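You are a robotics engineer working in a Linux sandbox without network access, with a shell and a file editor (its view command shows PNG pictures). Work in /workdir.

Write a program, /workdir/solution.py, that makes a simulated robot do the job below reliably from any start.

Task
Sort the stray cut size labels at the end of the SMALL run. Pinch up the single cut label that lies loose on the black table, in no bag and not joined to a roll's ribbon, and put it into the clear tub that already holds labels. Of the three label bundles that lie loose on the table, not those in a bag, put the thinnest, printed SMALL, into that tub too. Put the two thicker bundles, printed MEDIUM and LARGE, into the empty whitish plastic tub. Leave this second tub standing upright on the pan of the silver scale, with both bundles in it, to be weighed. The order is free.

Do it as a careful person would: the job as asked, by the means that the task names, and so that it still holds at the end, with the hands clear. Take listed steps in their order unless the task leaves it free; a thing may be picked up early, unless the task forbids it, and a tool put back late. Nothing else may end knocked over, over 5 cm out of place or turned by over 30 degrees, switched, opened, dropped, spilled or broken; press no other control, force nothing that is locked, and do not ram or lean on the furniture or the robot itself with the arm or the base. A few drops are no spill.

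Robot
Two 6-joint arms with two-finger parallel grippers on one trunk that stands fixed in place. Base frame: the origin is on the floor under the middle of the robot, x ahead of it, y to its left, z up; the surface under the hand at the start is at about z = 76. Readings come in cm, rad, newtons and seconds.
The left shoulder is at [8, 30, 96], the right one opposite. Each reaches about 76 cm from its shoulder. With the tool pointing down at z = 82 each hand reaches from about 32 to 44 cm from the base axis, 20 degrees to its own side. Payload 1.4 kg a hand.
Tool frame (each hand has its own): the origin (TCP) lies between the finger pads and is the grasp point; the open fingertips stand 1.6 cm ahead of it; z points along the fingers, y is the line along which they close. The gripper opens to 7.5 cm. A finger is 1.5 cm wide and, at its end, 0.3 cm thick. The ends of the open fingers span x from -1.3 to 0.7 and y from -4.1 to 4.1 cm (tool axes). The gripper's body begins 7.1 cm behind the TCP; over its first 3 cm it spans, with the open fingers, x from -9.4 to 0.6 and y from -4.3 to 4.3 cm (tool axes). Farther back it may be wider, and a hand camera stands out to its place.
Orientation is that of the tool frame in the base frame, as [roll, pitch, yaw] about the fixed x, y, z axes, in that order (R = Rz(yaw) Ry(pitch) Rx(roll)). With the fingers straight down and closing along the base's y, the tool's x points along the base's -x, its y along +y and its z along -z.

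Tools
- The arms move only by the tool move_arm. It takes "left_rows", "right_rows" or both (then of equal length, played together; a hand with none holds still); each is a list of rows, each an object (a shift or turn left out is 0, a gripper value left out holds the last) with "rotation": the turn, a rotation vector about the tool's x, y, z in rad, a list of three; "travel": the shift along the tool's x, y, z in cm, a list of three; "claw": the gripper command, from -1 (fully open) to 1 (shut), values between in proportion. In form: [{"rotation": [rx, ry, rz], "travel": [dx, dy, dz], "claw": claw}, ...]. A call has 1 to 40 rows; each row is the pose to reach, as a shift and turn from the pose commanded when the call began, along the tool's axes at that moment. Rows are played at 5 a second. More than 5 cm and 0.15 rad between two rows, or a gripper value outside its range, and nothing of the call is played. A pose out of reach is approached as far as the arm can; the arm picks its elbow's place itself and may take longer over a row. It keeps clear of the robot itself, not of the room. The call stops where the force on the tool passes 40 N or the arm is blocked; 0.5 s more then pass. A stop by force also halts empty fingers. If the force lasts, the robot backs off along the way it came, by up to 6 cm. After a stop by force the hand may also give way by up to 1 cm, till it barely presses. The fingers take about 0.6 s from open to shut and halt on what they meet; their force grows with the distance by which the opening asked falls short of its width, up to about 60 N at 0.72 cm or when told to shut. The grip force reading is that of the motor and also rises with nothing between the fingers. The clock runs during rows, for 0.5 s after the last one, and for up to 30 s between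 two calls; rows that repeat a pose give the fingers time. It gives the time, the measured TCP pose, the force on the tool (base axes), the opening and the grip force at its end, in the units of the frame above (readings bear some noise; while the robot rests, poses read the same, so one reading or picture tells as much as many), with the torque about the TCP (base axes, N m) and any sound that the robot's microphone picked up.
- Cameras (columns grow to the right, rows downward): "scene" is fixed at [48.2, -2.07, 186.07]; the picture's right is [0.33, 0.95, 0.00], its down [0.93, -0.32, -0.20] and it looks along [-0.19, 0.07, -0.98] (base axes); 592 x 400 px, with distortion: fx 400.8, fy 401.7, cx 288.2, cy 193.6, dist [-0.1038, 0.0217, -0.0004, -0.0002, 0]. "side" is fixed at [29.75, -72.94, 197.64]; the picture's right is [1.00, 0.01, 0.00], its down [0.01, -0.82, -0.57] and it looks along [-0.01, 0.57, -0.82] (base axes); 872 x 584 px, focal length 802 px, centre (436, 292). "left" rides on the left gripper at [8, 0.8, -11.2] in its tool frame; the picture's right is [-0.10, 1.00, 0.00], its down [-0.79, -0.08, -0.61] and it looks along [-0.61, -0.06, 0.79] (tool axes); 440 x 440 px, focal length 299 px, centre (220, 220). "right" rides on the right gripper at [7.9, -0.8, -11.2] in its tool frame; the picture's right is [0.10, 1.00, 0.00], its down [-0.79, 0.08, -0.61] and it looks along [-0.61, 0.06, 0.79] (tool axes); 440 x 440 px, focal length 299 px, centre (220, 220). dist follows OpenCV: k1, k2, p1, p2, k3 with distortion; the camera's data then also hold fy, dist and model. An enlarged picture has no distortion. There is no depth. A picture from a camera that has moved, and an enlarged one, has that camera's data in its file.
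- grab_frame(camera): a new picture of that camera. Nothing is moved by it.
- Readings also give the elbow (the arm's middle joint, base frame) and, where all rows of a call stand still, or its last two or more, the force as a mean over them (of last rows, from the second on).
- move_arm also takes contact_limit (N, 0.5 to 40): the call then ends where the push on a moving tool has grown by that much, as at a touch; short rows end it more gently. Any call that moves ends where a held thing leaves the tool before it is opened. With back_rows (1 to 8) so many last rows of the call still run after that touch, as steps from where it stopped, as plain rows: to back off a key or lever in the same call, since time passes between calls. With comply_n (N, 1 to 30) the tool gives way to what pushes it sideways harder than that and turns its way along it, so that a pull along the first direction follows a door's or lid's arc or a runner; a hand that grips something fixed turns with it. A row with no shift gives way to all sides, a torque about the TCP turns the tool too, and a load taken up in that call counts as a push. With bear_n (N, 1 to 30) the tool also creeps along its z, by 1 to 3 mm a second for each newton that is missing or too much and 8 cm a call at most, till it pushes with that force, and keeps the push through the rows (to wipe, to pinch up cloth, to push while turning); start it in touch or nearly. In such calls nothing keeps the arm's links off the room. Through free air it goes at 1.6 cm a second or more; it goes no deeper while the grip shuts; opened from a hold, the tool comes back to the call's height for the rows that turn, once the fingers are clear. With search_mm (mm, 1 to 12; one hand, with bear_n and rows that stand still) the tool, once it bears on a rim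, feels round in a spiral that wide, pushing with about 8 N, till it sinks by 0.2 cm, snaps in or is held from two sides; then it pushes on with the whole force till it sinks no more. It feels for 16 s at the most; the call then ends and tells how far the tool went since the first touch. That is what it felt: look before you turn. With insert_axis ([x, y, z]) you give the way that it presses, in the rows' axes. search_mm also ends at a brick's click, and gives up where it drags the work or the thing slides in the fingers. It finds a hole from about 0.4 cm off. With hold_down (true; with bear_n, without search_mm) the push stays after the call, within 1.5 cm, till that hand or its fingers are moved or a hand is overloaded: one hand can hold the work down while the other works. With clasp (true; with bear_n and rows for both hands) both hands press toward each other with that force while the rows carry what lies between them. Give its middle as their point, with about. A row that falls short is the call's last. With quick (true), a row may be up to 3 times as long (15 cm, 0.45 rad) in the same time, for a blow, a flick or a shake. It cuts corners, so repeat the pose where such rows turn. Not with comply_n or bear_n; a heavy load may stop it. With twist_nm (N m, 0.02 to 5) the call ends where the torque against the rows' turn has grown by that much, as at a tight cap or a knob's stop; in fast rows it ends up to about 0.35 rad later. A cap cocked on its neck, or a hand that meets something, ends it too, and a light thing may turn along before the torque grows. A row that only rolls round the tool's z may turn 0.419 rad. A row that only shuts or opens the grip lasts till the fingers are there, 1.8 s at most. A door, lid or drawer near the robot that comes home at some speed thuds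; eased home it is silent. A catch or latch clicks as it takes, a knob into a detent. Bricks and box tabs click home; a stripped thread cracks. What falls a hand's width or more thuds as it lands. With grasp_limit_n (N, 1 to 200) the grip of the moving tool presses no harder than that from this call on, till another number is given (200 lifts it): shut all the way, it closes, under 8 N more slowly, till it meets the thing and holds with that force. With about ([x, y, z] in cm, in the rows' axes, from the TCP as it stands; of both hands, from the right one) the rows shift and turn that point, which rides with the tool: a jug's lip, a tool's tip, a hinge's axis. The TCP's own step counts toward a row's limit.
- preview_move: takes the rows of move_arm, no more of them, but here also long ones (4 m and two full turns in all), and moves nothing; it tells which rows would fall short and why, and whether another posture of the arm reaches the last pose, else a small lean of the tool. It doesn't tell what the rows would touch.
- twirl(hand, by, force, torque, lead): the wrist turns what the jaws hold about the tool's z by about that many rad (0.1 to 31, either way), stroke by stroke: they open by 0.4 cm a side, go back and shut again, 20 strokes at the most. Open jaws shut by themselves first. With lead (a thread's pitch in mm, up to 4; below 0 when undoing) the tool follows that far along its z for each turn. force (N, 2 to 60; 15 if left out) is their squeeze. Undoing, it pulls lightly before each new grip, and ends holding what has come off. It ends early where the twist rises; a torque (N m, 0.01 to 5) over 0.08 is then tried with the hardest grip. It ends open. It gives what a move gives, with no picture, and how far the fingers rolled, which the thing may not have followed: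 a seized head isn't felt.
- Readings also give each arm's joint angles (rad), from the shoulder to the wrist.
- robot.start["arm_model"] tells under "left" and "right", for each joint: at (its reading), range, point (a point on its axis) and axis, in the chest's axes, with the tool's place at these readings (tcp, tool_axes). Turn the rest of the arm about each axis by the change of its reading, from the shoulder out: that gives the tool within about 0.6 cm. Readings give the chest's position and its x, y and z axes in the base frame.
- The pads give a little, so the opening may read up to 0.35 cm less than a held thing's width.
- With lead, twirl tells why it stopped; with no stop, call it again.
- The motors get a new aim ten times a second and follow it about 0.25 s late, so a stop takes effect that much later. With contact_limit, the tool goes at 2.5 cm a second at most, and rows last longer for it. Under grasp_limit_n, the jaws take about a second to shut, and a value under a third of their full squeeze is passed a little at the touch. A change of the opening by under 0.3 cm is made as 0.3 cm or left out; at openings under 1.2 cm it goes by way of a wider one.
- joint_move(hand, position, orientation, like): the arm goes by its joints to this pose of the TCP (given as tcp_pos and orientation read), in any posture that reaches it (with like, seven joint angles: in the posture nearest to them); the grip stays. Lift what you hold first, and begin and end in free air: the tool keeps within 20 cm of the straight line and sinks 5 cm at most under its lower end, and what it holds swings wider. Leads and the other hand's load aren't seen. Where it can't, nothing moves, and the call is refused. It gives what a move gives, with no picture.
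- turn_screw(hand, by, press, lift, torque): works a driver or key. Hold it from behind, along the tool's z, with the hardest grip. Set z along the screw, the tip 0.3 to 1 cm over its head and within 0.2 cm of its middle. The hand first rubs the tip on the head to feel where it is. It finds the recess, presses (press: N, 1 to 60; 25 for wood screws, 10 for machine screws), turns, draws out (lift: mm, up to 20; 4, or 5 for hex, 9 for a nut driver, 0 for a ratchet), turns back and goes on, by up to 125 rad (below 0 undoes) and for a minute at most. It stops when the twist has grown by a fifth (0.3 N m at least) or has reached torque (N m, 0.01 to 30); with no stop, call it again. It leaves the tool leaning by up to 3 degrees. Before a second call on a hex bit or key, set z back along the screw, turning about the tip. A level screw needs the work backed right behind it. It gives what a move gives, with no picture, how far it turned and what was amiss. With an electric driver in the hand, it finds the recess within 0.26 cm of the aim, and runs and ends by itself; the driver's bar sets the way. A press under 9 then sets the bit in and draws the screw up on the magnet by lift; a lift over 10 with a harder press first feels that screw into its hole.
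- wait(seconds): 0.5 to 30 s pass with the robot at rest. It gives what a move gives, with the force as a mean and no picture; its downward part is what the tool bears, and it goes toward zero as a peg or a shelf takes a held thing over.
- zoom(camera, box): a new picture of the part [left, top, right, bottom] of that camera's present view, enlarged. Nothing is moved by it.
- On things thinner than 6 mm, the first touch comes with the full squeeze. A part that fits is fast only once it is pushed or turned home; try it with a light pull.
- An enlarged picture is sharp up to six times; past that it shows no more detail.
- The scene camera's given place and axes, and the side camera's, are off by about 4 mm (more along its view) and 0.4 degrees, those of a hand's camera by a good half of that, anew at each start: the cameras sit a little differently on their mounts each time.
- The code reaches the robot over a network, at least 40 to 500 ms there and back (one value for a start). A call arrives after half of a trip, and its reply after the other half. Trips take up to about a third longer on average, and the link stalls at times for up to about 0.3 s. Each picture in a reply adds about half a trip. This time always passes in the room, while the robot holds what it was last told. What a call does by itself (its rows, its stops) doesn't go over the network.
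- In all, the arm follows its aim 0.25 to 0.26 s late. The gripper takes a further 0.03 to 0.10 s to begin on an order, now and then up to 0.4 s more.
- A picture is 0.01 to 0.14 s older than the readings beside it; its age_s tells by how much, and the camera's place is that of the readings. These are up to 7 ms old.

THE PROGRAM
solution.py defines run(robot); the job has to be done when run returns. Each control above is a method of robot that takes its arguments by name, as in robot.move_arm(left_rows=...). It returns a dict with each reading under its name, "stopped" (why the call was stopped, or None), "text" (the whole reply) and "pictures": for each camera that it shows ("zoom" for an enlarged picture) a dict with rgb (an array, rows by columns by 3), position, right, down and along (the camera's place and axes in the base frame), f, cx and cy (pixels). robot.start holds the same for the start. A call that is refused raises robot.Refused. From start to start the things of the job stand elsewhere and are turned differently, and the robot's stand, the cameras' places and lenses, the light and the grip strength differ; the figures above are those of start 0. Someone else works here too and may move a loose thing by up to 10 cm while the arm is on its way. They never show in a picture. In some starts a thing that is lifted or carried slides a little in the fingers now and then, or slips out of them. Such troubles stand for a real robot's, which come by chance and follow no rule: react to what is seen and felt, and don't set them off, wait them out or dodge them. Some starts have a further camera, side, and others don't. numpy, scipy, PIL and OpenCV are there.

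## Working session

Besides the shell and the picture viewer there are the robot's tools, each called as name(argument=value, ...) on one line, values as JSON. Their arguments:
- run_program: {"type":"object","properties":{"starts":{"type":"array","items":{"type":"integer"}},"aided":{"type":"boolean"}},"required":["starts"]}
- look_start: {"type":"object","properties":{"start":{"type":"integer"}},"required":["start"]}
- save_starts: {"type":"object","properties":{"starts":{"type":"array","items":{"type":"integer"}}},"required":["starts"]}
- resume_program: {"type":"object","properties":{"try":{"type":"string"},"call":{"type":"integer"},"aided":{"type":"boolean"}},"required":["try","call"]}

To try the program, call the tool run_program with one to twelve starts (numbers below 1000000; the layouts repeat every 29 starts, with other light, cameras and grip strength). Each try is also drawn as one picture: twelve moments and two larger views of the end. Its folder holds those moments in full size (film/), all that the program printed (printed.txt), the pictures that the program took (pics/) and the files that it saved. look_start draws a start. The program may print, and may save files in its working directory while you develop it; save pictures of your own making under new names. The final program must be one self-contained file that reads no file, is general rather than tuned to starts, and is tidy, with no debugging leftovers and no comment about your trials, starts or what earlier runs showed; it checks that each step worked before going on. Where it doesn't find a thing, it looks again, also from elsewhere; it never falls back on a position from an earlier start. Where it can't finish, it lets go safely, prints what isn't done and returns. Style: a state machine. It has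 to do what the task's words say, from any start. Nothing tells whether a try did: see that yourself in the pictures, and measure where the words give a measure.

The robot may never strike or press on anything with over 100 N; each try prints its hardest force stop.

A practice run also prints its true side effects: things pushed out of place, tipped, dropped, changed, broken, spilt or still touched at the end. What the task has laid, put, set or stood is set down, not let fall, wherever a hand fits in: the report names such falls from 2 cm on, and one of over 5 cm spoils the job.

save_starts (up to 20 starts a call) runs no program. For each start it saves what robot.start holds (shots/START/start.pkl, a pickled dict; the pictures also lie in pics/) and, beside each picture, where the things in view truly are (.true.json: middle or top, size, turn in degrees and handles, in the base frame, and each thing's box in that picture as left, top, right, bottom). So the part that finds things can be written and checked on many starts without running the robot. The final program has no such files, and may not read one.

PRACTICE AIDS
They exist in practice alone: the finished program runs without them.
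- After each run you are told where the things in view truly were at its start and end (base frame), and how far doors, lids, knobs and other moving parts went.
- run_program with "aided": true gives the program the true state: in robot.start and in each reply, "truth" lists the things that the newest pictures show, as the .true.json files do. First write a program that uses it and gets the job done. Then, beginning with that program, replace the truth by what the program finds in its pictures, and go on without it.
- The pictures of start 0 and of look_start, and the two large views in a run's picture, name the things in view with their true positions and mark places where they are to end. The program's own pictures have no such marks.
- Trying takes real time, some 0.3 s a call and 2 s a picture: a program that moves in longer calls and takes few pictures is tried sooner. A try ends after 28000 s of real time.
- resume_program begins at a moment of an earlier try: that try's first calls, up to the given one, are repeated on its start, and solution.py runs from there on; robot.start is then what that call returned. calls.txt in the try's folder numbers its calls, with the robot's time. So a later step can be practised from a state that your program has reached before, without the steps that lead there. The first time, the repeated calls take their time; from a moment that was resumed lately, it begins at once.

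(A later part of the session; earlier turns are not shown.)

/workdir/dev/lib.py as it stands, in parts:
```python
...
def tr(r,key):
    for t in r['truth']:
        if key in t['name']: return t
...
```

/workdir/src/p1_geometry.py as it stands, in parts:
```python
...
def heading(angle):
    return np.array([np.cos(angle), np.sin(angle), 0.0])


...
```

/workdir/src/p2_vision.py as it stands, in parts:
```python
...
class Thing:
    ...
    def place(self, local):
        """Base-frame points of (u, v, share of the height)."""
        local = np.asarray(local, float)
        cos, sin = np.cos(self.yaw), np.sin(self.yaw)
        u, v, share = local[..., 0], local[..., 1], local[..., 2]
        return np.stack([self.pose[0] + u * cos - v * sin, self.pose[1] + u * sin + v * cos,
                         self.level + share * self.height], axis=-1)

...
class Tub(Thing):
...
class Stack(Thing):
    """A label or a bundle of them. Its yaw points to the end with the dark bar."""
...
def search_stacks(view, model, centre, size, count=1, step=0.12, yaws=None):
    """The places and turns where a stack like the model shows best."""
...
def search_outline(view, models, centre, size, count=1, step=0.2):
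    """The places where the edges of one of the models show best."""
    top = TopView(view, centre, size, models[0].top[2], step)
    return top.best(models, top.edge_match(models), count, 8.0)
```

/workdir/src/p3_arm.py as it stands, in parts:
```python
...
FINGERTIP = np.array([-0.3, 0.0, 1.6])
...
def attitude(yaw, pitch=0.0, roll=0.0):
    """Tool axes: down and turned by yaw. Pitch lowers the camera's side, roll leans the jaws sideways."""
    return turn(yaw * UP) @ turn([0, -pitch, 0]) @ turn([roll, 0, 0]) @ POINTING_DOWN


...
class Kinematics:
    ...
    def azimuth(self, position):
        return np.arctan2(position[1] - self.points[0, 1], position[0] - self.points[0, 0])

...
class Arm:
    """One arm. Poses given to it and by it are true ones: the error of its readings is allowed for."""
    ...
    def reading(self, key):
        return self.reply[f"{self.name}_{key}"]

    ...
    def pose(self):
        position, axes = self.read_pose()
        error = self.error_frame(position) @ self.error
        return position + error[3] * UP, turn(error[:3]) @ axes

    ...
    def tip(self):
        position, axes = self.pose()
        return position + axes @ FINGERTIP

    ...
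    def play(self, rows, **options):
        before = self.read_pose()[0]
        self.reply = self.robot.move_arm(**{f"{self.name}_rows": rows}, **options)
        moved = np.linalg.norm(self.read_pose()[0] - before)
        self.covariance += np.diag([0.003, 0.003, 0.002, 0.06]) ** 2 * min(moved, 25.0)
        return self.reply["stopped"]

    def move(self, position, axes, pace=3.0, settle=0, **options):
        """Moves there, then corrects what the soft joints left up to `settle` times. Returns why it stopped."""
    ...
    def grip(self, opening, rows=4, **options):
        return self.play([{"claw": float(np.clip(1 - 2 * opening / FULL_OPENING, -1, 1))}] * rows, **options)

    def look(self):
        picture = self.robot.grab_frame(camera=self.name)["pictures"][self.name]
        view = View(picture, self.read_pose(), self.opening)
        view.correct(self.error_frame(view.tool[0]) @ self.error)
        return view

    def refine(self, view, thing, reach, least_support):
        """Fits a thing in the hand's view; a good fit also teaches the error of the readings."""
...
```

View /workdir/v/m.png

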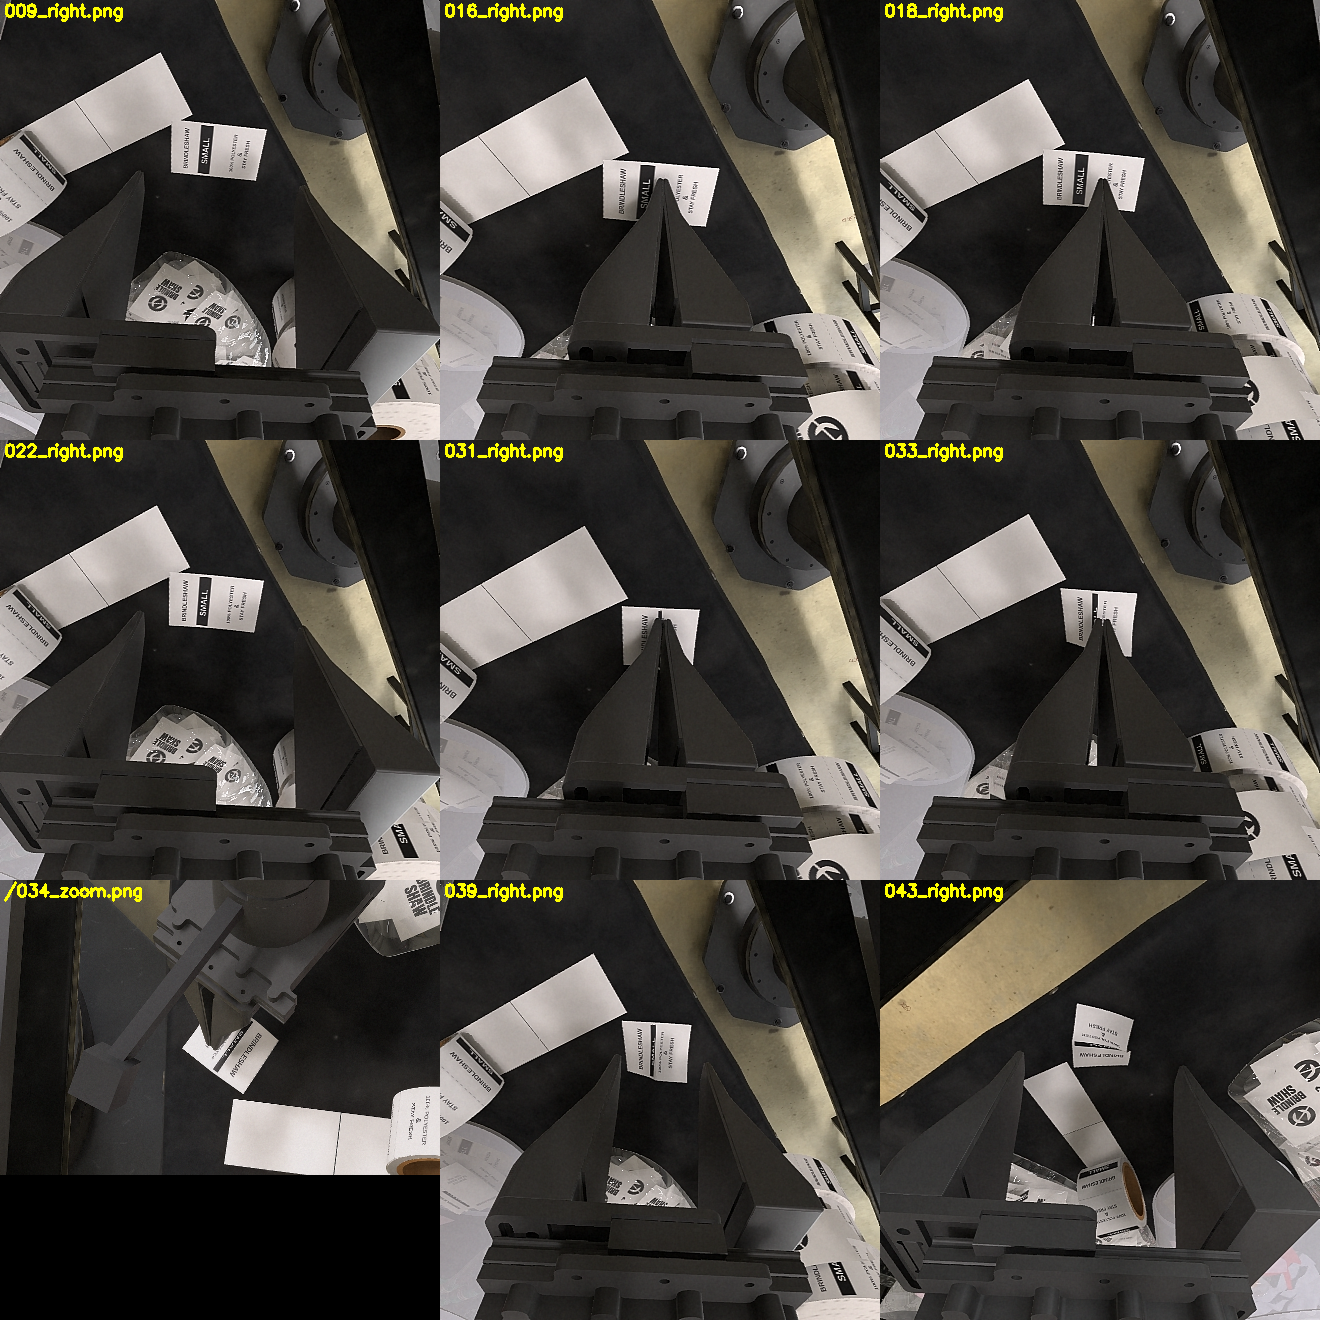

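```bash
cd /workdir && python3 - <<'EOF'
import pickle,json
d={}
for s in range(40):
    st=pickle.load(open(f'shots/{s}/start.pkl','rb'))
    d[s]=[float(x) for x in st['pictures']['scene']['position']]
json.dump(d,open('dev/fp.json','w'))
EOF
cat >> dev/lib.py <<'EOF'
def which(robot):
    import json
    d=json.load(open('/workdir/dev/fp.json')); p=np.array(robot.start['pictures']['scene']['position'])
    return int(min(d,key=lambda k:np.linalg.norm(p-d[k])))
EOF
cat > solution.py <<'EOF'
import sys; sys.path.insert(0,'/workdir/dev'); sys.path.insert(0,'/workdir/src')
from p3_arm import *
from lib import tr,brief,zoomat,which
PAR={0:(4.4,10,0,-0.7,0),1:(6.5,10,90,0,0.4),2:(2.4,15,0,-0.5,0),3:(4.4,20,0,-0.7,0),4:(4.4,28,90,0,0),5:(4.4,5,0,-0.7,0)}
def run(robot):
    A=Arm(robot,'right'); r=robot.start
    op,F,dy,du,dv=PAR[which(robot)]
    def say(w): print(w,'F',A.reading('ft_force'),'op',A.opening,'tip',A.tip().round(2),A.reply['stopped'])
    def lt():
        t=tr(robot.grab_frame(camera='right'),'single')
        return t and (t['centre'],t['top_z'],t['lies_open'],t['own_corners'])
    lab=tr(r,'single') ; tub=Tub(tr(r,'label tub')['centre'])
    c=tub.xy-[19.8,0.8]
    p,R=A.pose(); A.move(np.r_[p[:2],95],R)
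    az=A.kinematics.azimuth(tub.top)
    A.move(tub.top-5*heading(az)+8*UP,attitude(az,0.45))
    v=A.look(); tub=search_outline(v,[tub],tub.xy,24)[0]; A.refine(v,tub,0.8,0.4)
    L=Stack(c,np.radians(-38.6),0.03)
    for h in (12,4):
        R=attitude(L.yaw+np.radians(dy)); A.move(L.top+h*UP-R@FINGERTIP,R,settle=0)
        v=A.look(); L=search_stacks(v,L,L.xy,12)[0]; ok=A.refine(v,L,0.6,0.7)
    print('== ',op,F,dy,round(L.match,2),ok,L.pose[:3].round(2),np.degrees(A.error[:3]).round(1))
    A.grip(op)
    R=attitude(L.yaw+np.radians(dy)); A.move(L.place([du,dv,1])+0.8*UP-R@FINGERTIP,R,pace=1.5,settle=2)
    A.play([{}]*8,bear_n=F); say('bear'); print(lt())
    A.grip(0,rows=8,bear_n=F); say('shut'); print(lt())
    for k in range(2):
        A.play([{'travel':[0,0,-0.5*i]} for i in range(1,9)]); say('up'); print(lt())
    robot.wait(seconds=3); print(lt())
EOF
```

```text
(no output)
```

run_program(starts=[0,1,2,3,4,5], aided=true)

```text
start 0: the program ran to its end; ended at 34 s after 19 calls; force stops 0; side effects: label held is still touched; picture: runs/008_start0/film.png
truly, at the start (base frame, cm): single cut label middle [27.5, -25.0, 76.0], its own corners [[26.4, -21.9, 76.0], [24.2, -24.6, 76.0], [28.6, -28.1, 76.1], [30.8, -25.3, 76.0]], 100% lying open; label tub middle [47.3, -24.2, 81.9], turned -90.0 degrees; bundle of 100 SMALL labels middle [28.1, 8.4, 76.8], turned 79.0 degrees; bundle of 150 MEDIUM labels middle [26.4, 24.4, 77.2], turned 43.0 degrees; spare tub middle [40.1, 14.6, 81.9], turned 90.0 degrees; bundle of 200 LARGE labels middle [36.2, 30.1, 77.6], turned -140.0 degrees; kitchen scale pan top [59.0, 21.8, 77.8], turned 0.0 degrees; fourth label of the ribbon middle [38.1, -30.7, 80.9], its own corners [[36.0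, -28.7, 80.1], [35.5, -32.2, 80.1], [40.3, -32.8, 80.3], [40.8, -29.3, 80.3]], 99% lying open; label roll middle [38.1, -30.7, 78.7], turned -97.0 degrees; end label of the ribbon middle [30.0, -29.7, 76.0], its own corners [[33.0, -28.4, 76.0], [32.6, -31.8, 76.0], [27.0, -31.1, 76.0], [27.4, -27.7, 76.0]], 100% lying open; second label of the ribbon middle [35.6, -30.4, 76.0], its own corners [[38.6, -29.1, 76.0], [38.2, -32.5, 76.0], [32.6, -31.8, 76.0], [33.1, -28.4, 76.0]], 100% lying open; care label middle [33.1, -39.8, 76.7], its own corners [[30.1, -38.4, 76.6], [30.4, -41.8, 76.6], [36.0, -41.2, 76.4], [35.6, -37.7, 76.3]], 100% lying open; care label middle [36.2, -38.0, 76.2], its own corners [[39.5, -38.6, 76.0], [38.3, -35.4, 76.1], [33.0, -37.2, 76.1], [34.2, -40.5, 76.2]], 100% lying open; size label middle [33.0, -39.9, 76.3], its own corners [[29.8, -39.2, 76.7], [30.9, -42.5, 76.5], [36.3, -40.6, 76.3], [35.1, -37.3, 76.2]], 100% lying open; brand label middle [34.3, -39.7, 76.1], its own corners [[33.5, -42.9, 76.1], [36.8, -41.9, 76.0], [35.2, -36.5, 76.1], [31.9, -37.5, 76.1]], 100% lying open; size label middle [36.1, -39.8, 76.5], its own corners [[33.0, -38.4, 77.1], [33.4, -41.9, 76.8], [39.1, -41.2, 76.5], [38.7, -37.7, 76.6]], 100% lying open
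truly, at the end (base frame, cm): single cut label middle [27.3, -25.4, 83.4], its own corners [[25.5, -24.0, 83.7], [25.7, -24.1, 83.6], [26.9, -27.4, 83.8], [29.4, -25.3, 84.2]], 56% lying open; label tub middle [47.3, -24.2, 81.9], turned -90.0 degrees; bundle of 100 SMALL labels middle [28.1, 8.4, 76.8], turned 79.0 degrees; bundle of 150 MEDIUM labels middle [26.4, 24.4, 77.2], turned 43.0 degrees; spare tub middle [40.1, 14.6, 81.9], turned 90.0 degrees; bundle of 200 LARGE labels middle [36.2, 30.1, 77.6], turned -140.0 degrees; kitchen scale pan top [59.0, 21.8, 77.8], turned 0.0 degrees; end label of the ribbon middle [30.0, -29.7, 76.0], its own corners [[33.0, -28.4, 76.0], [32.6, -31.8, 76.0], [27.0, -31.1, 76.0], [27.4, -27.7, 76.0]], 100% lying open; ribbon end of the tied rolls middle [27.5, -11.1, 83.7], its own corners [[32.2, -7.5, 82.7], [22.2, -9.4, 80.8], [21.7, -8.9, 84.2], [32.2, -7.5, 86.2]], 53% lying open; second label of the ribbon middle [35.6, -30.4, 76.0], its own corners [[38.6, -29.1, 76.0], [38.2, -32.5, 76.0], [32.6, -31.8, 76.0], [33.1, -28.4, 76.0]], 100% lying open; fourth label of the ribbon middle [38.1, -30.7, 80.9], its own corners [[36.0, -28.7, 80.1], [35.5, -32.2, 80.1], [40.3, -32.8, 80.3], [40.8, -29.3, 80.3]], 99% lying open; label roll middle [38.1, -30.7, 78.7], turned -97.0 degrees; brand label middle [36.6, -15.7, 76.7], its own corners [[39.5, -17.0, 77.1], [38.9, -13.7, 77.8], [33.6, -14.3, 76.1], [34.1, -17.8, 76.0]], 100% lying open; brand label middle [36.8, -15.4, 76.8], its own corners [[38.6, -18.2, 76.9], [40.0, -15.1, 77.8], [35.1, -12.5, 76.7], [33.6, -15.6, 76.1]], 100% lying open; brand label middle [38.3, -16.4, 77.1], its own corners [[35.2, -15.6, 76.3], [36.4, -18.9, 76.1], [41.4, -17.2, 77.9], [40.2,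 -13.9, 78.2]], 100% lying open; care label middle [36.0, -12.6, 76.1], its own corners [[33.7, -14.9, 76.1], [37.1, -15.7, 76.2], [38.4, -10.3, 76.1], [35.0, -9.5, 76.0]], 100% lying open
==  4.4 10 0 0.87 True [ 27.37 -24.49   5.59] [-2.9  2.2 -0. ]
bear F [-2.1, -2.2, 12.3] op 4.39 tip [ 26.98 -23.96  75.54] None
([27.5, -25.0, 76.0], 76.1, 1.0, [[26.4, -21.9, 76.0], [24.2, -24.6, 76.0], [28.6, -28.1, 76.1], [30.8, -25.3, 76.0]])
shut F [0.5, -2.7, 12.3] op 0.29 tip [ 26.96 -24.04  75.51] None
([27.9, -25.3, 76.9], 78.5, 0.61, [[26.2, -23.8, 77.3], [26.4, -24.0, 77.1], [27.6, -27.4, 77.5], [30.0, -25.1, 77.7]])
up F [-0.6, 0.0, -2.6] op 0.2 tip [ 26.36 -24.12  78.13] None
([27.4, -25.3, 79.4], 81.0, 0.56, [[25.7, -23.9, 79.7], [25.8, -24.1, 79.6], [27.0, -27.3, 79.9], [29.5, -25.2, 80.2]])
up F [-0.2, 0.7, -1.5] op 0.2 tip [ 26.26 -24.34  82.11] None
([27.2, -25.4, 83.4], 84.9, 0.56, [[25.5, -24.0, 83.7], [25.6, -24.1, 83.5], [26.9, -27.4, 83.8], [29.3, -25.3, 84.2]])
([27.3, -25.4, 83.4], 85.0, 0.56, [[25.5, -24.0, 83.7], [25.6, -24.1, 83.6], [26.9, -27.4, 83.8], [29.3, -25.3, 84.2]])

start 1: the program ran to its end; ended at 23 s after 20 calls; force stops 1, the hardest at 40 N; side effects: none; picture: runs/008_start1/film.png
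truly, at the start (base frame, cm): single cut label middle [32.5, -25.0, 76.0], its own corners [[31.4, -21.9, 76.0], [29.2, -24.6, 76.0], [33.6, -28.1, 76.1], [35.8, -25.3, 76.0]], 100% lying open; label tub middle [52.3, -24.2, 81.9], turned -90.0 degrees; bundle of 100 SMALL labels middle [31.2, 7.1, 76.8], turned 136.0 degrees; bundle of 150 MEDIUM labels middle [31.9, 15.5, 77.2], turned 23.0 degrees; spare tub middle [47.0, 17.0, 81.9], turned -90.0 degrees; bundle of 200 LARGE labels middle [39.9, 29.5, 77.6], turned 87.0 degrees; kitchen scale pan top [64.0, 21.8, 77.8], turned 0.0 degrees; fourth label of the ribbon middle [43.1, -30.7, 80.9], its own corners [[41.0, -28.7, 80.1], [40.5, -32.2, 80.1], [45.3, -32.8, 80.3], [45.8, -29.3, 80.3]], 99% lying open; label roll middle [43.1, -30.7, 78.7], turned -97.0 degrees; third label of the ribbon middle [45.2, -31.0, 77.8], its own corners [[45.8, -29.3, 80.3], [45.4, -32.8, 80.3], [43.2, -32.5, 76.0], [43.7, -29.1, 76.0]], 54% lying open; second label of the ribbon middle [40.6, -30.4, 76.0], its own corners [[43.6, -29.1, 76.0], [43.2, -32.5, 76.0], [37.6, -31.8, 76.0], [38.1, -28.4, 76.0]], 100% lying open; end label of the ribbon middle [35.0, -29.7, 76.0], its own corners [[38.0, -28.4, 76.0], [37.6, -31.8, 76.0], [32.0, -31.1, 76.0], [32.4, -27.7, 76.0]], 100% lying open; care label middle [41.2, -38.0, 76.2], its own corners [[44.5, -38.6, 76.0], [43.3, -35.4, 76.1], [38.0, -37.2, 76.1], [39.2, -40.5, 76.2]], 100% lying open; brand label middle [45.1, -36.6, 76.1], its own corners [[48.3, -37.3, 76.1], [47.2, -34.0, 76.1], [41.8, -35.8, 76.2], [43.0, -39.1, 76.2]], 100% lying open; care label middle [38.1, -39.8, 76.7], its own corners [[35.1, -38.4, 76.6], [35.4, -41.8, 76.6], [41.0, -41.2, 76.4], [40.6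, -37.7, 76.3]], 100% lying open; brand label middle [44.2, -38.8, 76.7], its own corners [[43.4, -35.5, 76.3], [41.0, -38.0, 76.4], [44.9, -42.0, 76.8], [47.4, -39.5, 77.0]], 100% lying open
truly, at the end (base frame, cm): single cut label middle [188.5, 205.3, 204.5], its own corners [[188.5, 206.1, 207.3], [188.6, 207.2, 206.8], [187.0, 204.9, 202.0], [187.4, 203.2, 202.7]], 50% lying open; label tub middle [52.3, -24.2, 81.9], turned -90.0 degrees; bundle of 100 SMALL labels middle [31.2, 7.1, 76.8], turned 136.0 degrees; bundle of 150 MEDIUM labels middle [31.9, 15.5, 77.2], turned 23.0 degrees; spare tub middle [47.0, 17.0, 81.9], turned -90.0 degrees; bundle of 200 LARGE labels middle [39.9, 29.5, 77.6], turned 87.0 degrees; kitchen scale pan top [64.0, 21.8, 77.8], turned 0.0 degrees; end label of the ribbon middle [35.0, -29.7, 76.0], its own corners [[38.0, -28.4, 76.0], [37.6, -31.8, 76.0], [32.0, -31.1, 76.0], [32.4, -27.7, 76.0]], 100% lying open; fourth label of the ribbon middle [43.1, -30.7, 80.9], its own corners [[41.0, -28.7, 80.1], [40.5, -32.2, 80.1], [45.3, -32.8, 80.3], [45.8, -29.3, 80.3]], 99% lying open; second label of the ribbon middle [40.6, -30.4, 76.0], its own corners [[43.6, -29.1, 76.0], [43.2, -32.5, 76.0], [37.6, -31.8, 76.0], [38.1, -28.4, 76.0]], 100% lying open; label roll middle [43.1, -30.7, 78.7], turned -97.0 degrees; ribbon end of the tied rolls middle [32.5, -11.0, 83.7], its own corners [[37.2, -7.5, 82.7], [27.2, -9.3, 80.8], [26.6, -8.8, 84.3], [37.2, -7.5, 86.2]], 55% lying open; brand label middle [41.6, -15.7, 76.7], its own corners [[44.5, -17.0, 77.1], [43.9, -13.7, 77.8], [38.6, -14.3, 76.1], [39.1, -17.8, 76.0]], 100% lying open; brand label middle [41.8, -15.4, 76.8], its own corners [[43.6, -18.2, 76.9], [45.0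, -15.1, 77.8], [40.1, -12.5, 76.7], [38.6, -15.6, 76.1]], 100% lying open; third label of the ribbon middle [45.2, -31.0, 77.8], its own corners [[45.8, -29.3, 80.3], [45.4, -32.8, 80.3], [43.2, -32.5, 76.0], [43.7, -29.1, 76.0]], 54% lying open; brand label middle [43.3, -16.4, 77.1], its own corners [[40.2, -15.6, 76.3], [41.4, -18.9, 76.1], [46.4, -17.2, 77.9], [45.2, -13.9, 78.2]], 100% lying open
==  6.5 10 90 0.86 True [ 32.56 -25.09   5.63] [-0.5  0.3 -0. ]
bear F [-3.3, -0.9, 11.4] op 6.5 tip [ 32.85 -24.71  75.92] None
([32.5, -25.0, 76.0], 76.1, 1.0, [[31.4, -21.9, 76.0], [29.2, -24.6, 76.0], [33.6, -28.1, 76.1], [35.8, -25.3, 76.0]])
shut F [-1.5, -0.2, 1.4] op 2.55 tip [ 32.75 -24.69  76.04] stopped in row 1 (right hand): the force on the tool passed its limit at 40 N (the readings are from after the stop); the commanded pose is now the measured one
([33.7, -23.1, 81.5], 83.3, 0.66, [[31.5, -24.6, 80.2], [32.7, -25.0, 83.3], [34.7, -20.3, 82.2], [36.1, -22.6, 80.2]])
up F [0.1, -0.7, -2.3] op 2.55 tip [ 32.57 -24.72  79.51] None
([81.1, -200.7, 5.8], 8.3, 0.66, [[79.5, -202.1, 3.8], [79.7, -202.5, 4.3], [82.6, -200.6, 8.3], [81.2, -198.5, 7.7]])
up F [0.1, -0.5, -2.0] op 2.55 tip [ 32.65 -24.7   83.47] None
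([-27.4, -111.2, 251.7], 253.3, 0.71, [[-25.2, -109.3, 251.7], [-24.6, -110.5, 251.7], [-29.5, -112.7, 250.4], [-30.2, -111.6, 250.8]])
([187.7, 208.4, 204.2], 206.5, 0.61, [[188.7, 210.4, 205.9], [189.5, 210.3, 205.4], [186.6, 207.5, 201.6], [185.2, 207.3, 202.9]])

start 2: the program ran to its end; ended at 32 s after 20 calls; force stops 0; side effects: none; picture: runs/008_start2/film.png
truly, at the start (base frame, cm): single cut label middle [32.5, -25.0, 76.0], its own corners [[31.4, -21.9, 76.0], [29.2, -24.6, 76.0], [33.6, -28.1, 76.1], [35.8, -25.3, 76.0]], 100% lying open; label tub middle [52.3, -24.2, 81.9], turned -90.0 degrees; bundle of 100 SMALL labels middle [34.0, 6.0, 76.8], turned -90.0 degrees; bundle of 150 MEDIUM labels middle [35.1, 14.6, 77.2], turned 180.0 degrees; spare tub middle [47.0, 17.0, 81.9], turned -90.0 degrees; bundle of 200 LARGE labels middle [36.6, 33.5, 77.6], turned 145.0 degrees; kitchen scale pan top [64.0, 21.8, 77.8], turned 0.0 degrees; fourth label of the ribbon middle [43.1, -30.7, 80.9], its own corners [[41.0, -28.7, 80.1], [40.5, -32.2, 80.1], [45.3, -32.8, 80.3], [45.8, -29.3, 80.3]], 99% lying open; label roll middle [43.1, -30.7, 78.7], turned -97.0 degrees; third label of the ribbon middle [45.2, -31.0, 77.8], its own corners [[45.8, -29.3, 80.3], [45.4, -32.8, 80.3], [43.2, -32.5, 76.0], [43.7, -29.1, 76.0]], 54% lying open; second label of the ribbon middle [40.6, -30.4, 76.0], its own corners [[43.6, -29.1, 76.0], [43.2, -32.5, 76.0], [37.6, -31.8, 76.0], [38.1, -28.4, 76.0]], 100% lying open; end label of the ribbon middle [35.0, -29.7, 76.0], its own corners [[38.0, -28.4, 76.0], [37.6, -31.8, 76.0], [32.0, -31.1, 76.0], [32.4, -27.7, 76.0]], 100% lying open; care label middle [41.2, -38.0, 76.2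], its own corners [[44.5, -38.6, 76.0], [43.3, -35.4, 76.1], [38.0, -37.2, 76.1], [39.2, -40.5, 76.2]], 100% lying open; brand label middle [45.1, -36.6, 76.1], its own corners [[48.3, -37.3, 76.1], [47.2, -34.0, 76.1], [41.8, -35.8, 76.2], [43.0, -39.1, 76.2]], 100% lying open; care label middle [38.1, -39.8, 76.7], its own corners [[35.1, -38.4, 76.6], [35.4, -41.8, 76.6], [41.0, -41.2, 76.4], [40.6, -37.7, 76.3]], 100% lying open; brand label middle [44.2, -38.8, 76.7], its own corners [[43.4, -35.5, 76.3], [41.0, -38.0, 76.4], [44.9, -42.0, 76.8], [47.4, -39.5, 77.0]], 100% lying open
truly, at the end (base frame, cm): single cut label middle [32.5, -25.0, 76.0], its own corners [[31.3, -21.9, 76.0], [29.2, -24.6, 76.0], [33.6, -28.1, 76.1], [35.8, -25.3, 76.0]], 100% lying open; label tub middle [52.3, -24.2, 81.9], turned -90.0 degrees; bundle of 100 SMALL labels middle [34.0, 6.0, 76.8], turned -90.0 degrees; bundle of 150 MEDIUM labels middle [35.1, 14.6, 77.2], turned 180.0 degrees; spare tub middle [47.0, 17.0, 81.9], turned -90.0 degrees; bundle of 200 LARGE labels middle [36.6, 33.5, 77.6], turned 145.0 degrees; kitchen scale pan top [64.0, 21.8, 77.8], turned 0.0 degrees; end label of the ribbon middle [35.0, -29.7, 76.0], its own corners [[38.0, -28.4, 76.0], [37.6, -31.8, 76.0], [32.0, -31.1, 76.0], [32.4, -27.7, 76.0]], 100% lying open; second label of the ribbon middle [40.6, -30.4, 76.0], its own corners [[43.6, -29.1, 76.0], [43.2, -32.5, 76.0], [37.6, -31.8, 76.0], [38.1, -28.4, 76.0]], 100% lying open; ribbon end of the tied rolls middle [32.5, -11.1, 83.7], its own corners [[37.2, -7.5, 82.7], [27.2, -9.4, 80.8], [26.7, -8.9, 84.2], [37.2, -7.5, 86.2]], 53% lying open; fourth label of the ribbon middle [43.1, -30.7, 80.9], its own corners [[41.0,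 -28.7, 80.1], [40.5, -32.2, 80.1], [45.3, -32.8, 80.3], [45.8, -29.3, 80.3]], 99% lying open; label roll middle [43.1, -30.7, 78.7], turned -97.0 degrees; brand label middle [41.6, -15.7, 76.7], its own corners [[44.5, -17.0, 77.1], [43.9, -13.7, 77.8], [38.6, -14.3, 76.1], [39.1, -17.8, 76.0]], 100% lying open; brand label middle [41.8, -15.4, 76.8], its own corners [[43.6, -18.2, 76.9], [45.0, -15.1, 77.8], [40.1, -12.5, 76.7], [38.6, -15.6, 76.1]], 100% lying open; brand label middle [43.3, -16.4, 77.1], its own corners [[40.2, -15.6, 76.3], [41.4, -18.9, 76.1], [46.4, -17.2, 77.9], [45.2, -13.9, 78.2]], 100% lying open; third label of the ribbon middle [45.2, -31.0, 77.8], its own corners [[45.8, -29.3, 80.3], [45.4, -32.8, 80.3], [43.2, -32.5, 76.0], [43.7, -29.1, 76.0]], 54% lying open
==  2.4 15 0 0.86 True [ 32.36 -25.03   5.61] [-0.1 -1.2 -0. ]
bear F [-2.2, -1.1, 15.6] op 2.4 tip [ 32.02 -24.65  75.85] None
([32.5, -25.0, 76.0], 76.1, 1.0, [[31.4, -21.9, 76.0], [29.2, -24.6, 76.0], [33.6, -28.1, 76.1], [35.8, -25.3, 76.0]])
shut F [-0.3, -1.7, 16.3] op 0.55 tip [ 31.92 -24.69  75.85] None
([32.5, -25.0, 76.0], 76.1, 1.0, [[31.4, -21.9, 76.0], [29.2, -24.6, 76.0], [33.6, -28.1, 76.1], [35.8, -25.3, 76.0]])
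up F [0.8, -0.2, 0.2] op 0.0 tip [ 31.41 -24.61  76.97] stopped in row 7 (right hand): the held thing left the tool; the commanded pose is now the measured one
([32.5, -25.0, 76.0], 76.1, 1.0, [[31.3, -21.9, 76.0], [29.2, -24.6, 76.0], [33.6, -28.1, 76.1], [35.8, -25.3, 76.0]])
up F [0.1, -0.5, -3.4] op 0.0 tip [ 31.07 -24.59  80.52] None
([32.5, -25.0, 76.0], 76.1, 1.0, [[31.3, -21.9, 76.0], [29.2, -24.6, 76.0], [33.6, -28.1, 76.1], [35.8, -25.3, 76.0]])
([32.5, -25.0, 76.0], 76.1, 1.0, [[31.3, -21.9, 76.0], [29.2, -24.6, 76.0], [33.6, -28.1, 76.1], [35.8, -25.3, 76.0]])

start 3: the program ran to its end; ended at 27 s after 19 calls; force stops 1, the hardest at 40 N; side effects: label held is still touched; picture: runs/008_start3/film.png
truly, at the start (base frame, cm): single cut label middle [27.5, -20.0, 76.0], its own corners [[26.4, -16.9, 76.0], [24.2, -19.6, 76.0], [28.6, -23.1, 76.1], [30.8, -20.3, 76.0]], 100% lying open; label tub middle [47.3, -19.2, 81.9], turned -90.0 degrees; bundle of 100 SMALL labels middle [27.4, 13.6, 76.8], turned 92.0 degrees; bundle of 150 MEDIUM labels middle [27.4, 20.3, 77.2], turned 175.0 degrees; spare tub middle [40.7, 23.6, 81.9], turned -93.0 degrees; bundle of 200 LARGE labels middle [32.5, 35.7, 77.6], turned 41.0 degrees; kitchen scale pan top [59.0, 26.8, 77.8], turned 0.0 degrees; fourth label of the ribbon middle [38.1, -25.7, 80.9], its own corners [[36.0, -23.7, 80.1], [35.5, -27.2, 80.1], [40.3, -27.8, 80.3], [40.8, -24.3, 80.3]], 99% lying open; label roll middle [38.1, -25.7, 78.7], turned -97.0 degrees; brand label middle [39.5, -34.2, 76.9], its own corners [[37.5, -36.9, 76.8], [40.9, -37.1, 77.0], [41.3, -31.5, 76.5], [37.8, -31.3, 76.3]], 100% lying open; brand label middle [39.2, -33.8, 76.7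], its own corners [[38.4, -30.5, 76.3], [36.0, -33.0, 76.4], [39.9, -37.0, 76.8], [42.4, -34.5, 77.0]], 100% lying open; care label middle [42.6, -32.3, 76.5], its own corners [[43.7, -35.4, 76.8], [45.9, -32.6, 76.5], [41.5, -29.2, 76.4], [39.3, -31.8, 76.2]], 100% lying open; size label middle [41.2, -32.9, 76.4], its own corners [[42.0, -29.7, 76.3], [38.7, -30.8, 76.1], [40.3, -36.1, 76.4], [43.7, -35.0, 76.7]], 100% lying open; brand label middle [40.1, -31.6, 76.1], its own corners [[43.3, -32.3, 76.1], [42.2, -29.0, 76.1], [36.8, -30.8, 76.2], [38.0, -34.1, 76.2]], 100% lying open; brand label middle [42.7, -34.8, 77.1], its own corners [[39.7, -33.6, 77.2], [40.3, -37.1, 77.1], [45.8, -36.0, 76.6], [45.2, -32.6, 76.9]], 100% lying open; care label middle [40.9, -35.2, 76.7], its own corners [[43.7, -33.5, 76.7], [40.6, -31.9, 76.5], [38.1, -37.0, 76.5], [41.2, -38.5, 76.7]], 100% lying open
truly, at the end (base frame, cm): single cut label middle [27.3, -20.3, 84.8], its own corners [[25.0, -18.7, 84.7], [25.0, -18.7, 84.7], [29.2, -22.2, 83.7], [29.7, -21.0, 84.0]], 45% lying open; label tub middle [47.3, -19.2, 81.9], turned -90.0 degrees; bundle of 100 SMALL labels middle [27.4, 13.6, 76.8], turned 92.0 degrees; bundle of 150 MEDIUM labels middle [27.4, 20.3, 77.2], turned 175.0 degrees; spare tub middle [40.7, 23.6, 81.9], turned -93.0 degrees; bundle of 200 LARGE labels middle [32.5, 35.7, 77.6], turned 41.0 degrees; kitchen scale pan top [59.0, 26.8, 77.8], turned 0.0 degrees; end label of the ribbon middle [30.0, -24.7, 76.0], its own corners [[33.0, -23.4, 76.0], [32.6, -26.8, 76.0], [27.0, -26.1, 76.0], [27.4, -22.7, 76.0]], 100% lying open; ribbon end of the tied rolls middle [27.5, -6.1, 83.7], its own corners [[32.2, -2.5, 82.7], [22.2, -4.4, 80.8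], [21.7, -3.9, 84.2], [32.2, -2.5, 86.2]], 53% lying open; fourth label of the ribbon middle [38.1, -25.7, 80.9], its own corners [[36.0, -23.7, 80.1], [35.5, -27.2, 80.1], [40.3, -27.8, 80.3], [40.8, -24.3, 80.3]], 99% lying open; second label of the ribbon middle [35.6, -25.4, 76.0], its own corners [[38.6, -24.1, 76.0], [38.2, -27.5, 76.0], [32.6, -26.8, 76.0], [33.1, -23.4, 76.0]], 100% lying open; label roll middle [38.1, -25.7, 78.7], turned -97.0 degrees; brand label middle [36.6, -10.7, 76.7], its own corners [[39.6, -12.0, 77.2], [38.9, -8.6, 77.8], [33.6, -9.3, 76.1], [34.1, -12.8, 76.0]], 100% lying open; brand label middle [36.8, -10.4, 76.8], its own corners [[38.6, -13.2, 76.9], [40.0, -10.1, 77.8], [35.1, -7.5, 76.7], [33.7, -10.7, 76.1]], 100% lying open; brand label middle [38.3, -11.4, 77.1], its own corners [[35.2, -10.6, 76.3], [36.4, -13.9, 76.1], [41.4, -12.1, 77.9], [40.2, -8.9, 78.2]], 100% lying open; care label middle [36.0, -7.6, 76.1], its own corners [[33.7, -9.9, 76.1], [37.1, -10.7, 76.3], [38.4, -5.3, 76.1], [35.0, -4.5, 76.0]], 100% lying open
==  4.4 20 0 0.86 True [ 27.48 -19.6    5.62] [-1.1  2.3 -0. ]
bear F [-2.2, -1.4, 21.3] op 4.4 tip [ 27.04 -19.16  75.59] None
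([27.5, -20.0, 76.0], 76.1, 1.0, [[26.4, -16.9, 76.0], [24.2, -19.6, 76.0], [28.6, -23.1, 76.1], [30.8, -20.3, 76.0]])
shut F [1.1, -0.2, 1.5] op 0.14 tip [ 26.95 -19.34  75.75] stopped in row 1 (right hand): the force on the tool passed its limit at 40 N (the readings are from after the stop); the commanded pose is now the measured one
([27.7, -20.2, 77.3], 78.9, 0.45, [[25.4, -18.6, 77.2], [25.4, -18.6, 77.2], [29.6, -22.1, 76.2], [30.2, -20.9, 76.6]])
up F [1.9, 1.0, -2.7] op 0.14 tip [ 26.57 -19.5   79.25] None
([27.2, -20.4, 80.7], 82.3, 0.45, [[24.9, -18.7, 80.7], [24.9, -18.7, 80.6], [29.1, -22.2, 79.6], [29.7, -21.1, 80.0]])
up F [0.5, 0.3, -3.5] op 0.14 tip [ 26.51 -19.56  83.22] None
([27.2, -20.4, 84.7], 86.3, 0.5, [[24.9, -18.7, 84.6], [24.9, -18.7, 84.6], [29.1, -22.3, 83.6], [29.6, -21.1, 84.0]])
([27.3, -20.3, 84.8], 86.4, 0.45, [[25.0, -18.7, 84.7], [25.0, -18.7, 84.7], [29.2, -22.2, 83.7], [29.7, -21.0, 84.0]])

start 4: the program ran to its end; ended at 35 s after 20 calls; force stops 0; side effects: label held is still touched; picture: runs/008_start4/film.png
truly, at the start (base frame, cm): single cut label middle [32.5, -25.0, 76.0], its own corners [[31.4, -21.9, 76.0], [29.2, -24.6, 76.0], [33.6, -28.1, 76.1], [35.8, -25.3, 76.0]], 100% lying open; label tub middle [52.3, -24.2, 81.9], turned -90.0 degrees; bundle of 100 SMALL labels middle [33.7, 7.5, 76.8], turned -102.0 degrees; bundle of 150 MEDIUM labels middle [40.7, 15.1, 77.2], turned -44.0 degrees; spare tub middle [45.9, 27.6, 81.9], turned -179.0 degrees; bundle of 200 LARGE labels middle [33.1, 18.7, 77.6], turned 28.0 degrees; kitchen scale pan top [64.0, 21.8, 77.8], turned 0.0 degrees; fourth label of the ribbon middle [43.1, -30.7, 80.9], its own corners [[41.0, -28.7, 80.1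], [40.5, -32.2, 80.1], [45.3, -32.8, 80.3], [45.8, -29.3, 80.3]], 99% lying open; label roll middle [43.1, -30.7, 78.7], turned -97.0 degrees; third label of the ribbon middle [45.2, -31.0, 77.8], its own corners [[45.8, -29.3, 80.3], [45.4, -32.8, 80.3], [43.2, -32.5, 76.0], [43.7, -29.1, 76.0]], 54% lying open; second label of the ribbon middle [40.6, -30.4, 76.0], its own corners [[43.6, -29.1, 76.0], [43.2, -32.5, 76.0], [37.6, -31.8, 76.0], [38.1, -28.4, 76.0]], 100% lying open; end label of the ribbon middle [35.0, -29.7, 76.0], its own corners [[38.0, -28.4, 76.0], [37.6, -31.8, 76.0], [32.0, -31.1, 76.0], [32.4, -27.7, 76.0]], 100% lying open; care label middle [41.2, -38.0, 76.2], its own corners [[44.5, -38.6, 76.0], [43.3, -35.4, 76.1], [38.0, -37.2, 76.1], [39.2, -40.5, 76.2]], 100% lying open; brand label middle [45.1, -36.6, 76.1], its own corners [[48.3, -37.3, 76.1], [47.2, -34.0, 76.1], [41.8, -35.8, 76.2], [43.0, -39.1, 76.2]], 100% lying open; care label middle [38.1, -39.8, 76.7], its own corners [[35.1, -38.4, 76.6], [35.4, -41.8, 76.6], [41.0, -41.2, 76.4], [40.6, -37.7, 76.3]], 100% lying open; brand label middle [44.2, -38.8, 76.7], its own corners [[43.4, -35.5, 76.3], [41.0, -38.0, 76.4], [44.9, -42.0, 76.8], [47.4, -39.5, 77.0]], 100% lying open
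truly, at the end (base frame, cm): single cut label middle [31.8, -25.0, 79.5], its own corners [[32.8, -23.5, 80.1], [30.1, -24.8, 78.8], [31.6, -27.1, 78.5], [33.7, -24.4, 78.7]], 56% lying open; label tub middle [52.3, -24.2, 81.9], turned -90.0 degrees; bundle of 100 SMALL labels middle [33.7, 7.5, 76.8], turned -102.0 degrees; bundle of 150 MEDIUM labels middle [40.7, 15.1, 77.2], turned -44.0 degrees; spare tub middle [45.9, 27.6, 81.9], turned -179.0 degrees; bundle of 200 LARGE labels middle [33.1, 18.7, 77.6], turned 28.0 degrees; kitchen scale pan top [64.0, 21.8, 77.8], turned 0.0 degrees; end label of the ribbon middle [35.0, -29.7, 76.0], its own corners [[38.0, -28.4, 76.0], [37.6, -31.8, 76.0], [32.0, -31.1, 76.0], [32.5, -27.7, 76.0]], 100% lying open; second label of the ribbon middle [40.6, -30.4, 76.0], its own corners [[43.6, -29.1, 76.0], [43.2, -32.5, 76.0], [37.6, -31.8, 76.0], [38.1, -28.4, 76.0]], 100% lying open; fourth label of the ribbon middle [43.1, -30.7, 80.9], its own corners [[41.0, -28.7, 80.1], [40.5, -32.2, 80.1], [45.3, -32.8, 80.3], [45.8, -29.3, 80.3]], 99% lying open; label roll middle [43.1, -30.7, 78.7], turned -97.0 degrees; ribbon end of the tied rolls middle [32.5, -11.1, 83.7], its own corners [[37.2, -7.5, 82.7], [27.2, -9.4, 80.8], [26.7, -8.9, 84.2], [37.2, -7.5, 86.2]], 53% lying open; brand label middle [41.6, -15.7, 76.7], its own corners [[44.6, -17.0, 77.2], [43.9, -13.6, 77.8], [38.6, -14.3, 76.1], [39.1, -17.8, 76.0]], 100% lying open; brand label middle [41.8, -15.4, 76.8], its own corners [[43.6, -18.2, 76.9], [45.0, -15.1, 77.8], [40.1, -12.5, 76.7], [38.7, -15.7, 76.1]], 100% lying open; third label of the ribbon middle [45.2, -31.0, 77.8], its own corners [[45.8, -29.3, 80.3], [45.4, -32.8, 80.3], [43.2, -32.5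, 76.0], [43.7, -29.1, 76.0]], 54% lying open; brand label middle [43.3, -16.4, 77.1], its own corners [[40.2, -15.6, 76.3], [41.4, -18.9, 76.1], [46.4, -17.1, 77.9], [45.2, -13.9, 78.2]], 100% lying open
==  4.4 28 90 0.86 True [ 32.2  -24.76   5.61] [ 1.1  2.2 -0. ]
bear F [-4.4, 0.8, 26.8] op 4.37 tip [ 32.23 -24.87  75.6 ] None
([32.5, -25.0, 76.0], 76.0, 1.0, [[31.4, -21.9, 76.0], [29.2, -24.6, 76.0], [33.6, -28.1, 76.0], [35.8, -25.3, 76.0]])
shut F [-3.8, 1.2, 29.7] op 0.18 tip [ 32.62 -25.14  75.55] None
([33.0, -25.3, 76.1], 77.1, 0.71, [[33.7, -23.6, 76.0], [30.8, -25.2, 76.0], [33.5, -27.7, 76.0], [35.2, -24.7, 76.0]])
up F [4.7, 2.3, -2.0] op 0.16 tip [ 32.18 -24.82  76.09] None
([32.3, -25.0, 76.2], 77.4, 0.76, [[33.2, -23.4, 76.3], [30.2, -24.5, 76.0], [32.5, -27.4, 76.0], [34.6, -24.7, 76.0]])
up F [-0.3, 0.0, -2.5] op 0.16 tip [ 31.48 -24.95  79.83] None
([31.8, -25.0, 79.5], 81.1, 0.56, [[32.8, -23.5, 80.0], [30.1, -24.8, 78.7], [31.5, -27.1, 78.5], [33.7, -24.4, 78.6]])
([31.8, -25.0, 79.5], 81.1, 0.56, [[32.8, -23.5, 80.1], [30.1, -24.8, 78.8], [31.6, -27.1, 78.5], [33.7, -24.4, 78.7]])

start 5: the program ran to its end; ended at 34 s after 20 calls; force stops 0; side effects: none; picture: runs/008_start5/film.png
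truly, at the start (base frame, cm): single cut label middle [32.5, -20.0, 76.0], its own corners [[31.4, -16.9, 76.0], [29.2, -19.6, 76.0], [33.6, -23.1, 76.1], [35.8, -20.3, 76.0]], 100% lying open; label tub middle [52.3, -19.2, 81.9], turned -90.0 degrees; bundle of 100 SMALL labels middle [34.0, 11.0, 76.8], turned -90.0 degrees; bundle of 150 MEDIUM labels middle [31.3, 21.1, 77.2], turned 72.0 degrees; spare tub middle [46.9, 25.7, 81.9], turned 92.0 degrees; bundle of 200 LARGE labels middle [35.2, 28.8, 77.6], turned 17.0 degrees; kitchen scale pan top [64.0, 26.8, 77.8], turned 0.0 degrees; fourth label of the ribbon middle [43.1, -25.7, 80.9], its own corners [[41.0, -23.7, 80.1], [40.5, -27.2, 80.1], [45.3, -27.8, 80.3], [45.8, -24.3, 80.3]], 99% lying open; label roll middle [43.1, -25.7, 78.7], turned -97.0 degrees; third label of the ribbon middle [45.2, -26.0, 77.8], its own corners [[45.8, -24.3, 80.3], [45.4, -27.8, 80.3], [43.2, -27.5, 76.0], [43.7, -24.1, 76.0]], 54% lying open; care label middle [38.1, -34.8, 76.7], its own corners [[35.1, -33.4, 76.6], [35.4, -36.8, 76.6], [41.0, -36.2, 76.4], [40.6, -32.7, 76.3]], 100% lying open; care label middle [41.2, -33.0, 76.2], its own corners [[44.5, -33.6, 76.0], [43.3, -30.4, 76.1], [38.0, -32.2, 76.1], [39.2, -35.5, 76.2]], 100% lying open; size label middle [41.1, -34.8, 76.5], its own corners [[38.0, -33.4, 77.1], [38.4, -36.9, 76.8], [44.1, -36.2, 76.5], [43.7, -32.7, 76.6]], 100% lying open; second label of the ribbon middle [40.6, -25.4, 76.0], its own corners [[43.6, -24.1, 76.0], [43.2, -27.5, 76.0], [37.6, -26.8, 76.0], [38.1, -23.4, 76.0]], 100% lying open; brand label middle [44.5, -34.2, 76.9], its own corners [[42.5, -36.9, 76.8], [45.9, -37.1, 77.0], [46.3, -31.5, 76.5], [42.8, -31.3, 76.3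]], 100% lying open; brand label middle [44.2, -33.8, 76.7], its own corners [[43.4, -30.5, 76.3], [41.0, -33.0, 76.4], [44.9, -37.0, 76.8], [47.4, -34.5, 77.0]], 100% lying open
truly, at the end (base frame, cm): single cut label middle [32.6, -19.7, 76.1], its own corners [[31.5, -16.7, 76.1], [29.4, -19.3, 76.2], [33.8, -22.8, 76.1], [35.9, -20.0, 76.1]], 100% lying open; label tub middle [52.3, -19.2, 81.9], turned -90.0 degrees; bundle of 100 SMALL labels middle [34.0, 11.0, 76.8], turned -90.0 degrees; bundle of 150 MEDIUM labels middle [31.3, 21.1, 77.2], turned 72.0 degrees; spare tub middle [46.9, 25.7, 81.9], turned 92.0 degrees; bundle of 200 LARGE labels middle [35.2, 28.8, 77.6], turned 17.0 degrees; kitchen scale pan top [64.0, 26.8, 77.8], turned 0.0 degrees; end label of the ribbon middle [35.0, -24.7, 76.0], its own corners [[38.0, -23.4, 76.0], [37.6, -26.8, 76.0], [32.0, -26.1, 76.0], [32.4, -22.7, 76.0]], 100% lying open; fourth label of the ribbon middle [43.1, -25.7, 80.9], its own corners [[41.0, -23.7, 80.1], [40.5, -27.2, 80.1], [45.3, -27.8, 80.3], [45.8, -24.3, 80.3]], 99% lying open; second label of the ribbon middle [40.6, -25.4, 76.0], its own corners [[43.6, -24.1, 76.0], [43.2, -27.5, 76.0], [37.6, -26.8, 76.0], [38.1, -23.4, 76.0]], 100% lying open; ribbon end of the tied rolls middle [32.5, -6.1, 83.7], its own corners [[37.2, -2.5, 82.7], [27.2, -4.4, 80.8], [26.7, -3.9, 84.2], [37.2, -2.5, 86.2]], 53% lying open; label roll middle [43.1, -25.7, 78.7], turned -97.0 degrees; brand label middle [41.6, -10.7, 76.7], its own corners [[44.6, -12.0, 77.2], [43.9, -8.6, 77.8], [38.6, -9.3, 76.1], [39.1, -12.8, 76.0]], 100% lying open; brand label middle [41.8, -10.4, 76.8], its own corners [[43.6, -13.2, 76.9], [45.0, -10.1, 77.8], [40.1, -7.5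, 76.7], [38.7, -10.7, 76.1]], 100% lying open; third label of the ribbon middle [45.2, -26.0, 77.8], its own corners [[45.8, -24.3, 80.3], [45.4, -27.8, 80.3], [43.2, -27.5, 76.0], [43.7, -24.1, 76.0]], 54% lying open; brand label middle [43.3, -11.4, 77.1], its own corners [[40.2, -10.6, 76.3], [41.4, -13.9, 76.1], [46.4, -12.1, 77.9], [45.2, -8.9, 78.2]], 100% lying open
==  4.4 5 0 0.85 True [ 32.31 -20.57   5.6 ] [-2.6  0.6 -0.1]
bear F [-0.8, -2.1, 8.3] op 4.41 tip [ 32.01 -19.99  76.19] None
([32.5, -20.0, 76.0], 76.1, 1.0, [[31.4, -16.9, 76.0], [29.2, -19.6, 76.0], [33.6, -23.1, 76.1], [35.8, -20.3, 76.0]])
shut F [1.0, -3.3, 8.6] op 0.0 tip [ 31.19 -20.69  76.19] None
([32.6, -19.7, 76.2], 76.6, 1.0, [[31.3, -16.8, 76.6], [29.3, -19.4, 76.0], [33.7, -22.8, 76.3], [35.8, -20.0, 76.5]])
up F [-0.6, -0.5, -1.7] op 0.0 tip [ 31.67 -20.53  78.89] None
([32.6, -19.7, 76.1], 76.4, 1.0, [[31.5, -16.7, 76.1], [29.4, -19.3, 76.2], [33.8, -22.8, 76.1], [35.9, -20.0, 76.1]])
up F [0.0, -0.8, -1.9] op 0.0 tip [ 31.62 -20.58  82.87] None
([32.6, -19.7, 76.1], 76.4, 1.0, [[31.5, -16.7, 76.1], [29.4, -19.3, 76.2], [33.8, -22.8, 76.1], [35.9, -20.0, 76.1]])
([32.6, -19.7, 76.1], 76.4, 1.0, [[31.5, -16.7, 76.1], [29.4, -19.3, 76.2], [33.8, -22.8, 76.1], [35.9, -20.0, 76.1]])
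```

```bash
cd /workdir && cat > solution.py <<'EOF'
import sys; sys.path.insert(0,'/workdir/dev'); sys.path.insert(0,'/workdir/src')
from p3_arm import *
from lib import tr,brief,zoomat,which
PAR={6:(10,1,None),7:(14,2,None),8:(10,1,6),9:(7,2,None)}
def claw(o): return 1-o/3.75
def run(robot):
    A=Arm(robot,'right'); r=robot.start
    F,rep,gl=PAR[which(robot)]
    def lt():
        t=tr(robot.grab_frame(camera='right'),'single')
        return t and (t['centre'],t['top_z'],t['lies_open'])
    def say(w): print(w,'F',A.reading('ft_force')[2],'op',A.opening,'g',A.reading('grip_force'),'z',A.tip()[2].round(2),'roll',A.pose()[1][2,1].round(3),(A.reply['stopped'] or '')[:50],lt())
    tub=Tub(tr(r,'label tub')['centre'])
    c=tub.xy-[19.8,0.8]
    p,R=A.pose(); A.move(np.r_[p[:2],95],R)
    az=A.kinematics.azimuth(tub.top)
    A.move(tub.top-5*heading(az)+8*UP,attitude(az,0.45))
    v=A.look(); tub=search_outline(v,[tub],tub.xy,24)[0]; A.refine(v,tub,0.8,0.4)
    L=Stack(c,np.radians(-38.6),0.03)
    for h in (12,4):
        R=attitude(L.yaw); A.move(L.top+h*UP-R@FINGERTIP,R,settle=0)
        v=A.look(); L=search_stacks(v,L,L.xy,12)[0]; ok=A.refine(v,L,0.6,0.7)
    print('== ',F,rep,gl,round(L.match,2),ok,L.pose[:3].round(2),np.degrees(A.error[:3]).round(1))
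    A.grip(5.6)
    R=attitude(L.yaw); A.move(L.place([-0.5,0,1])+0.8*UP-R@FINGERTIP,R,pace=1.5,settle=2)
    A.play([{}]*8,bear_n=F); say('bear')
    o=5.6
    kw={'grasp_limit_n':gl} if gl else {}
    for to in (3.8,3.15,2.5,1.3):
        n=int((o-to)/0.31); rows=[{'claw':claw(x)} for x in np.linspace(o,to,n+1)[1:] for _ in range(rep)]
        A.play(rows,bear_n=F,**kw); say(to); o=to
    A.grip(0,rows=4,bear_n=F,grasp_limit_n=200); say('shut')
    A.play([{'travel':[0,0,-0.5*i]} for i in range(1,16)]); say('up')
EOF
```

```text
(no output)
```

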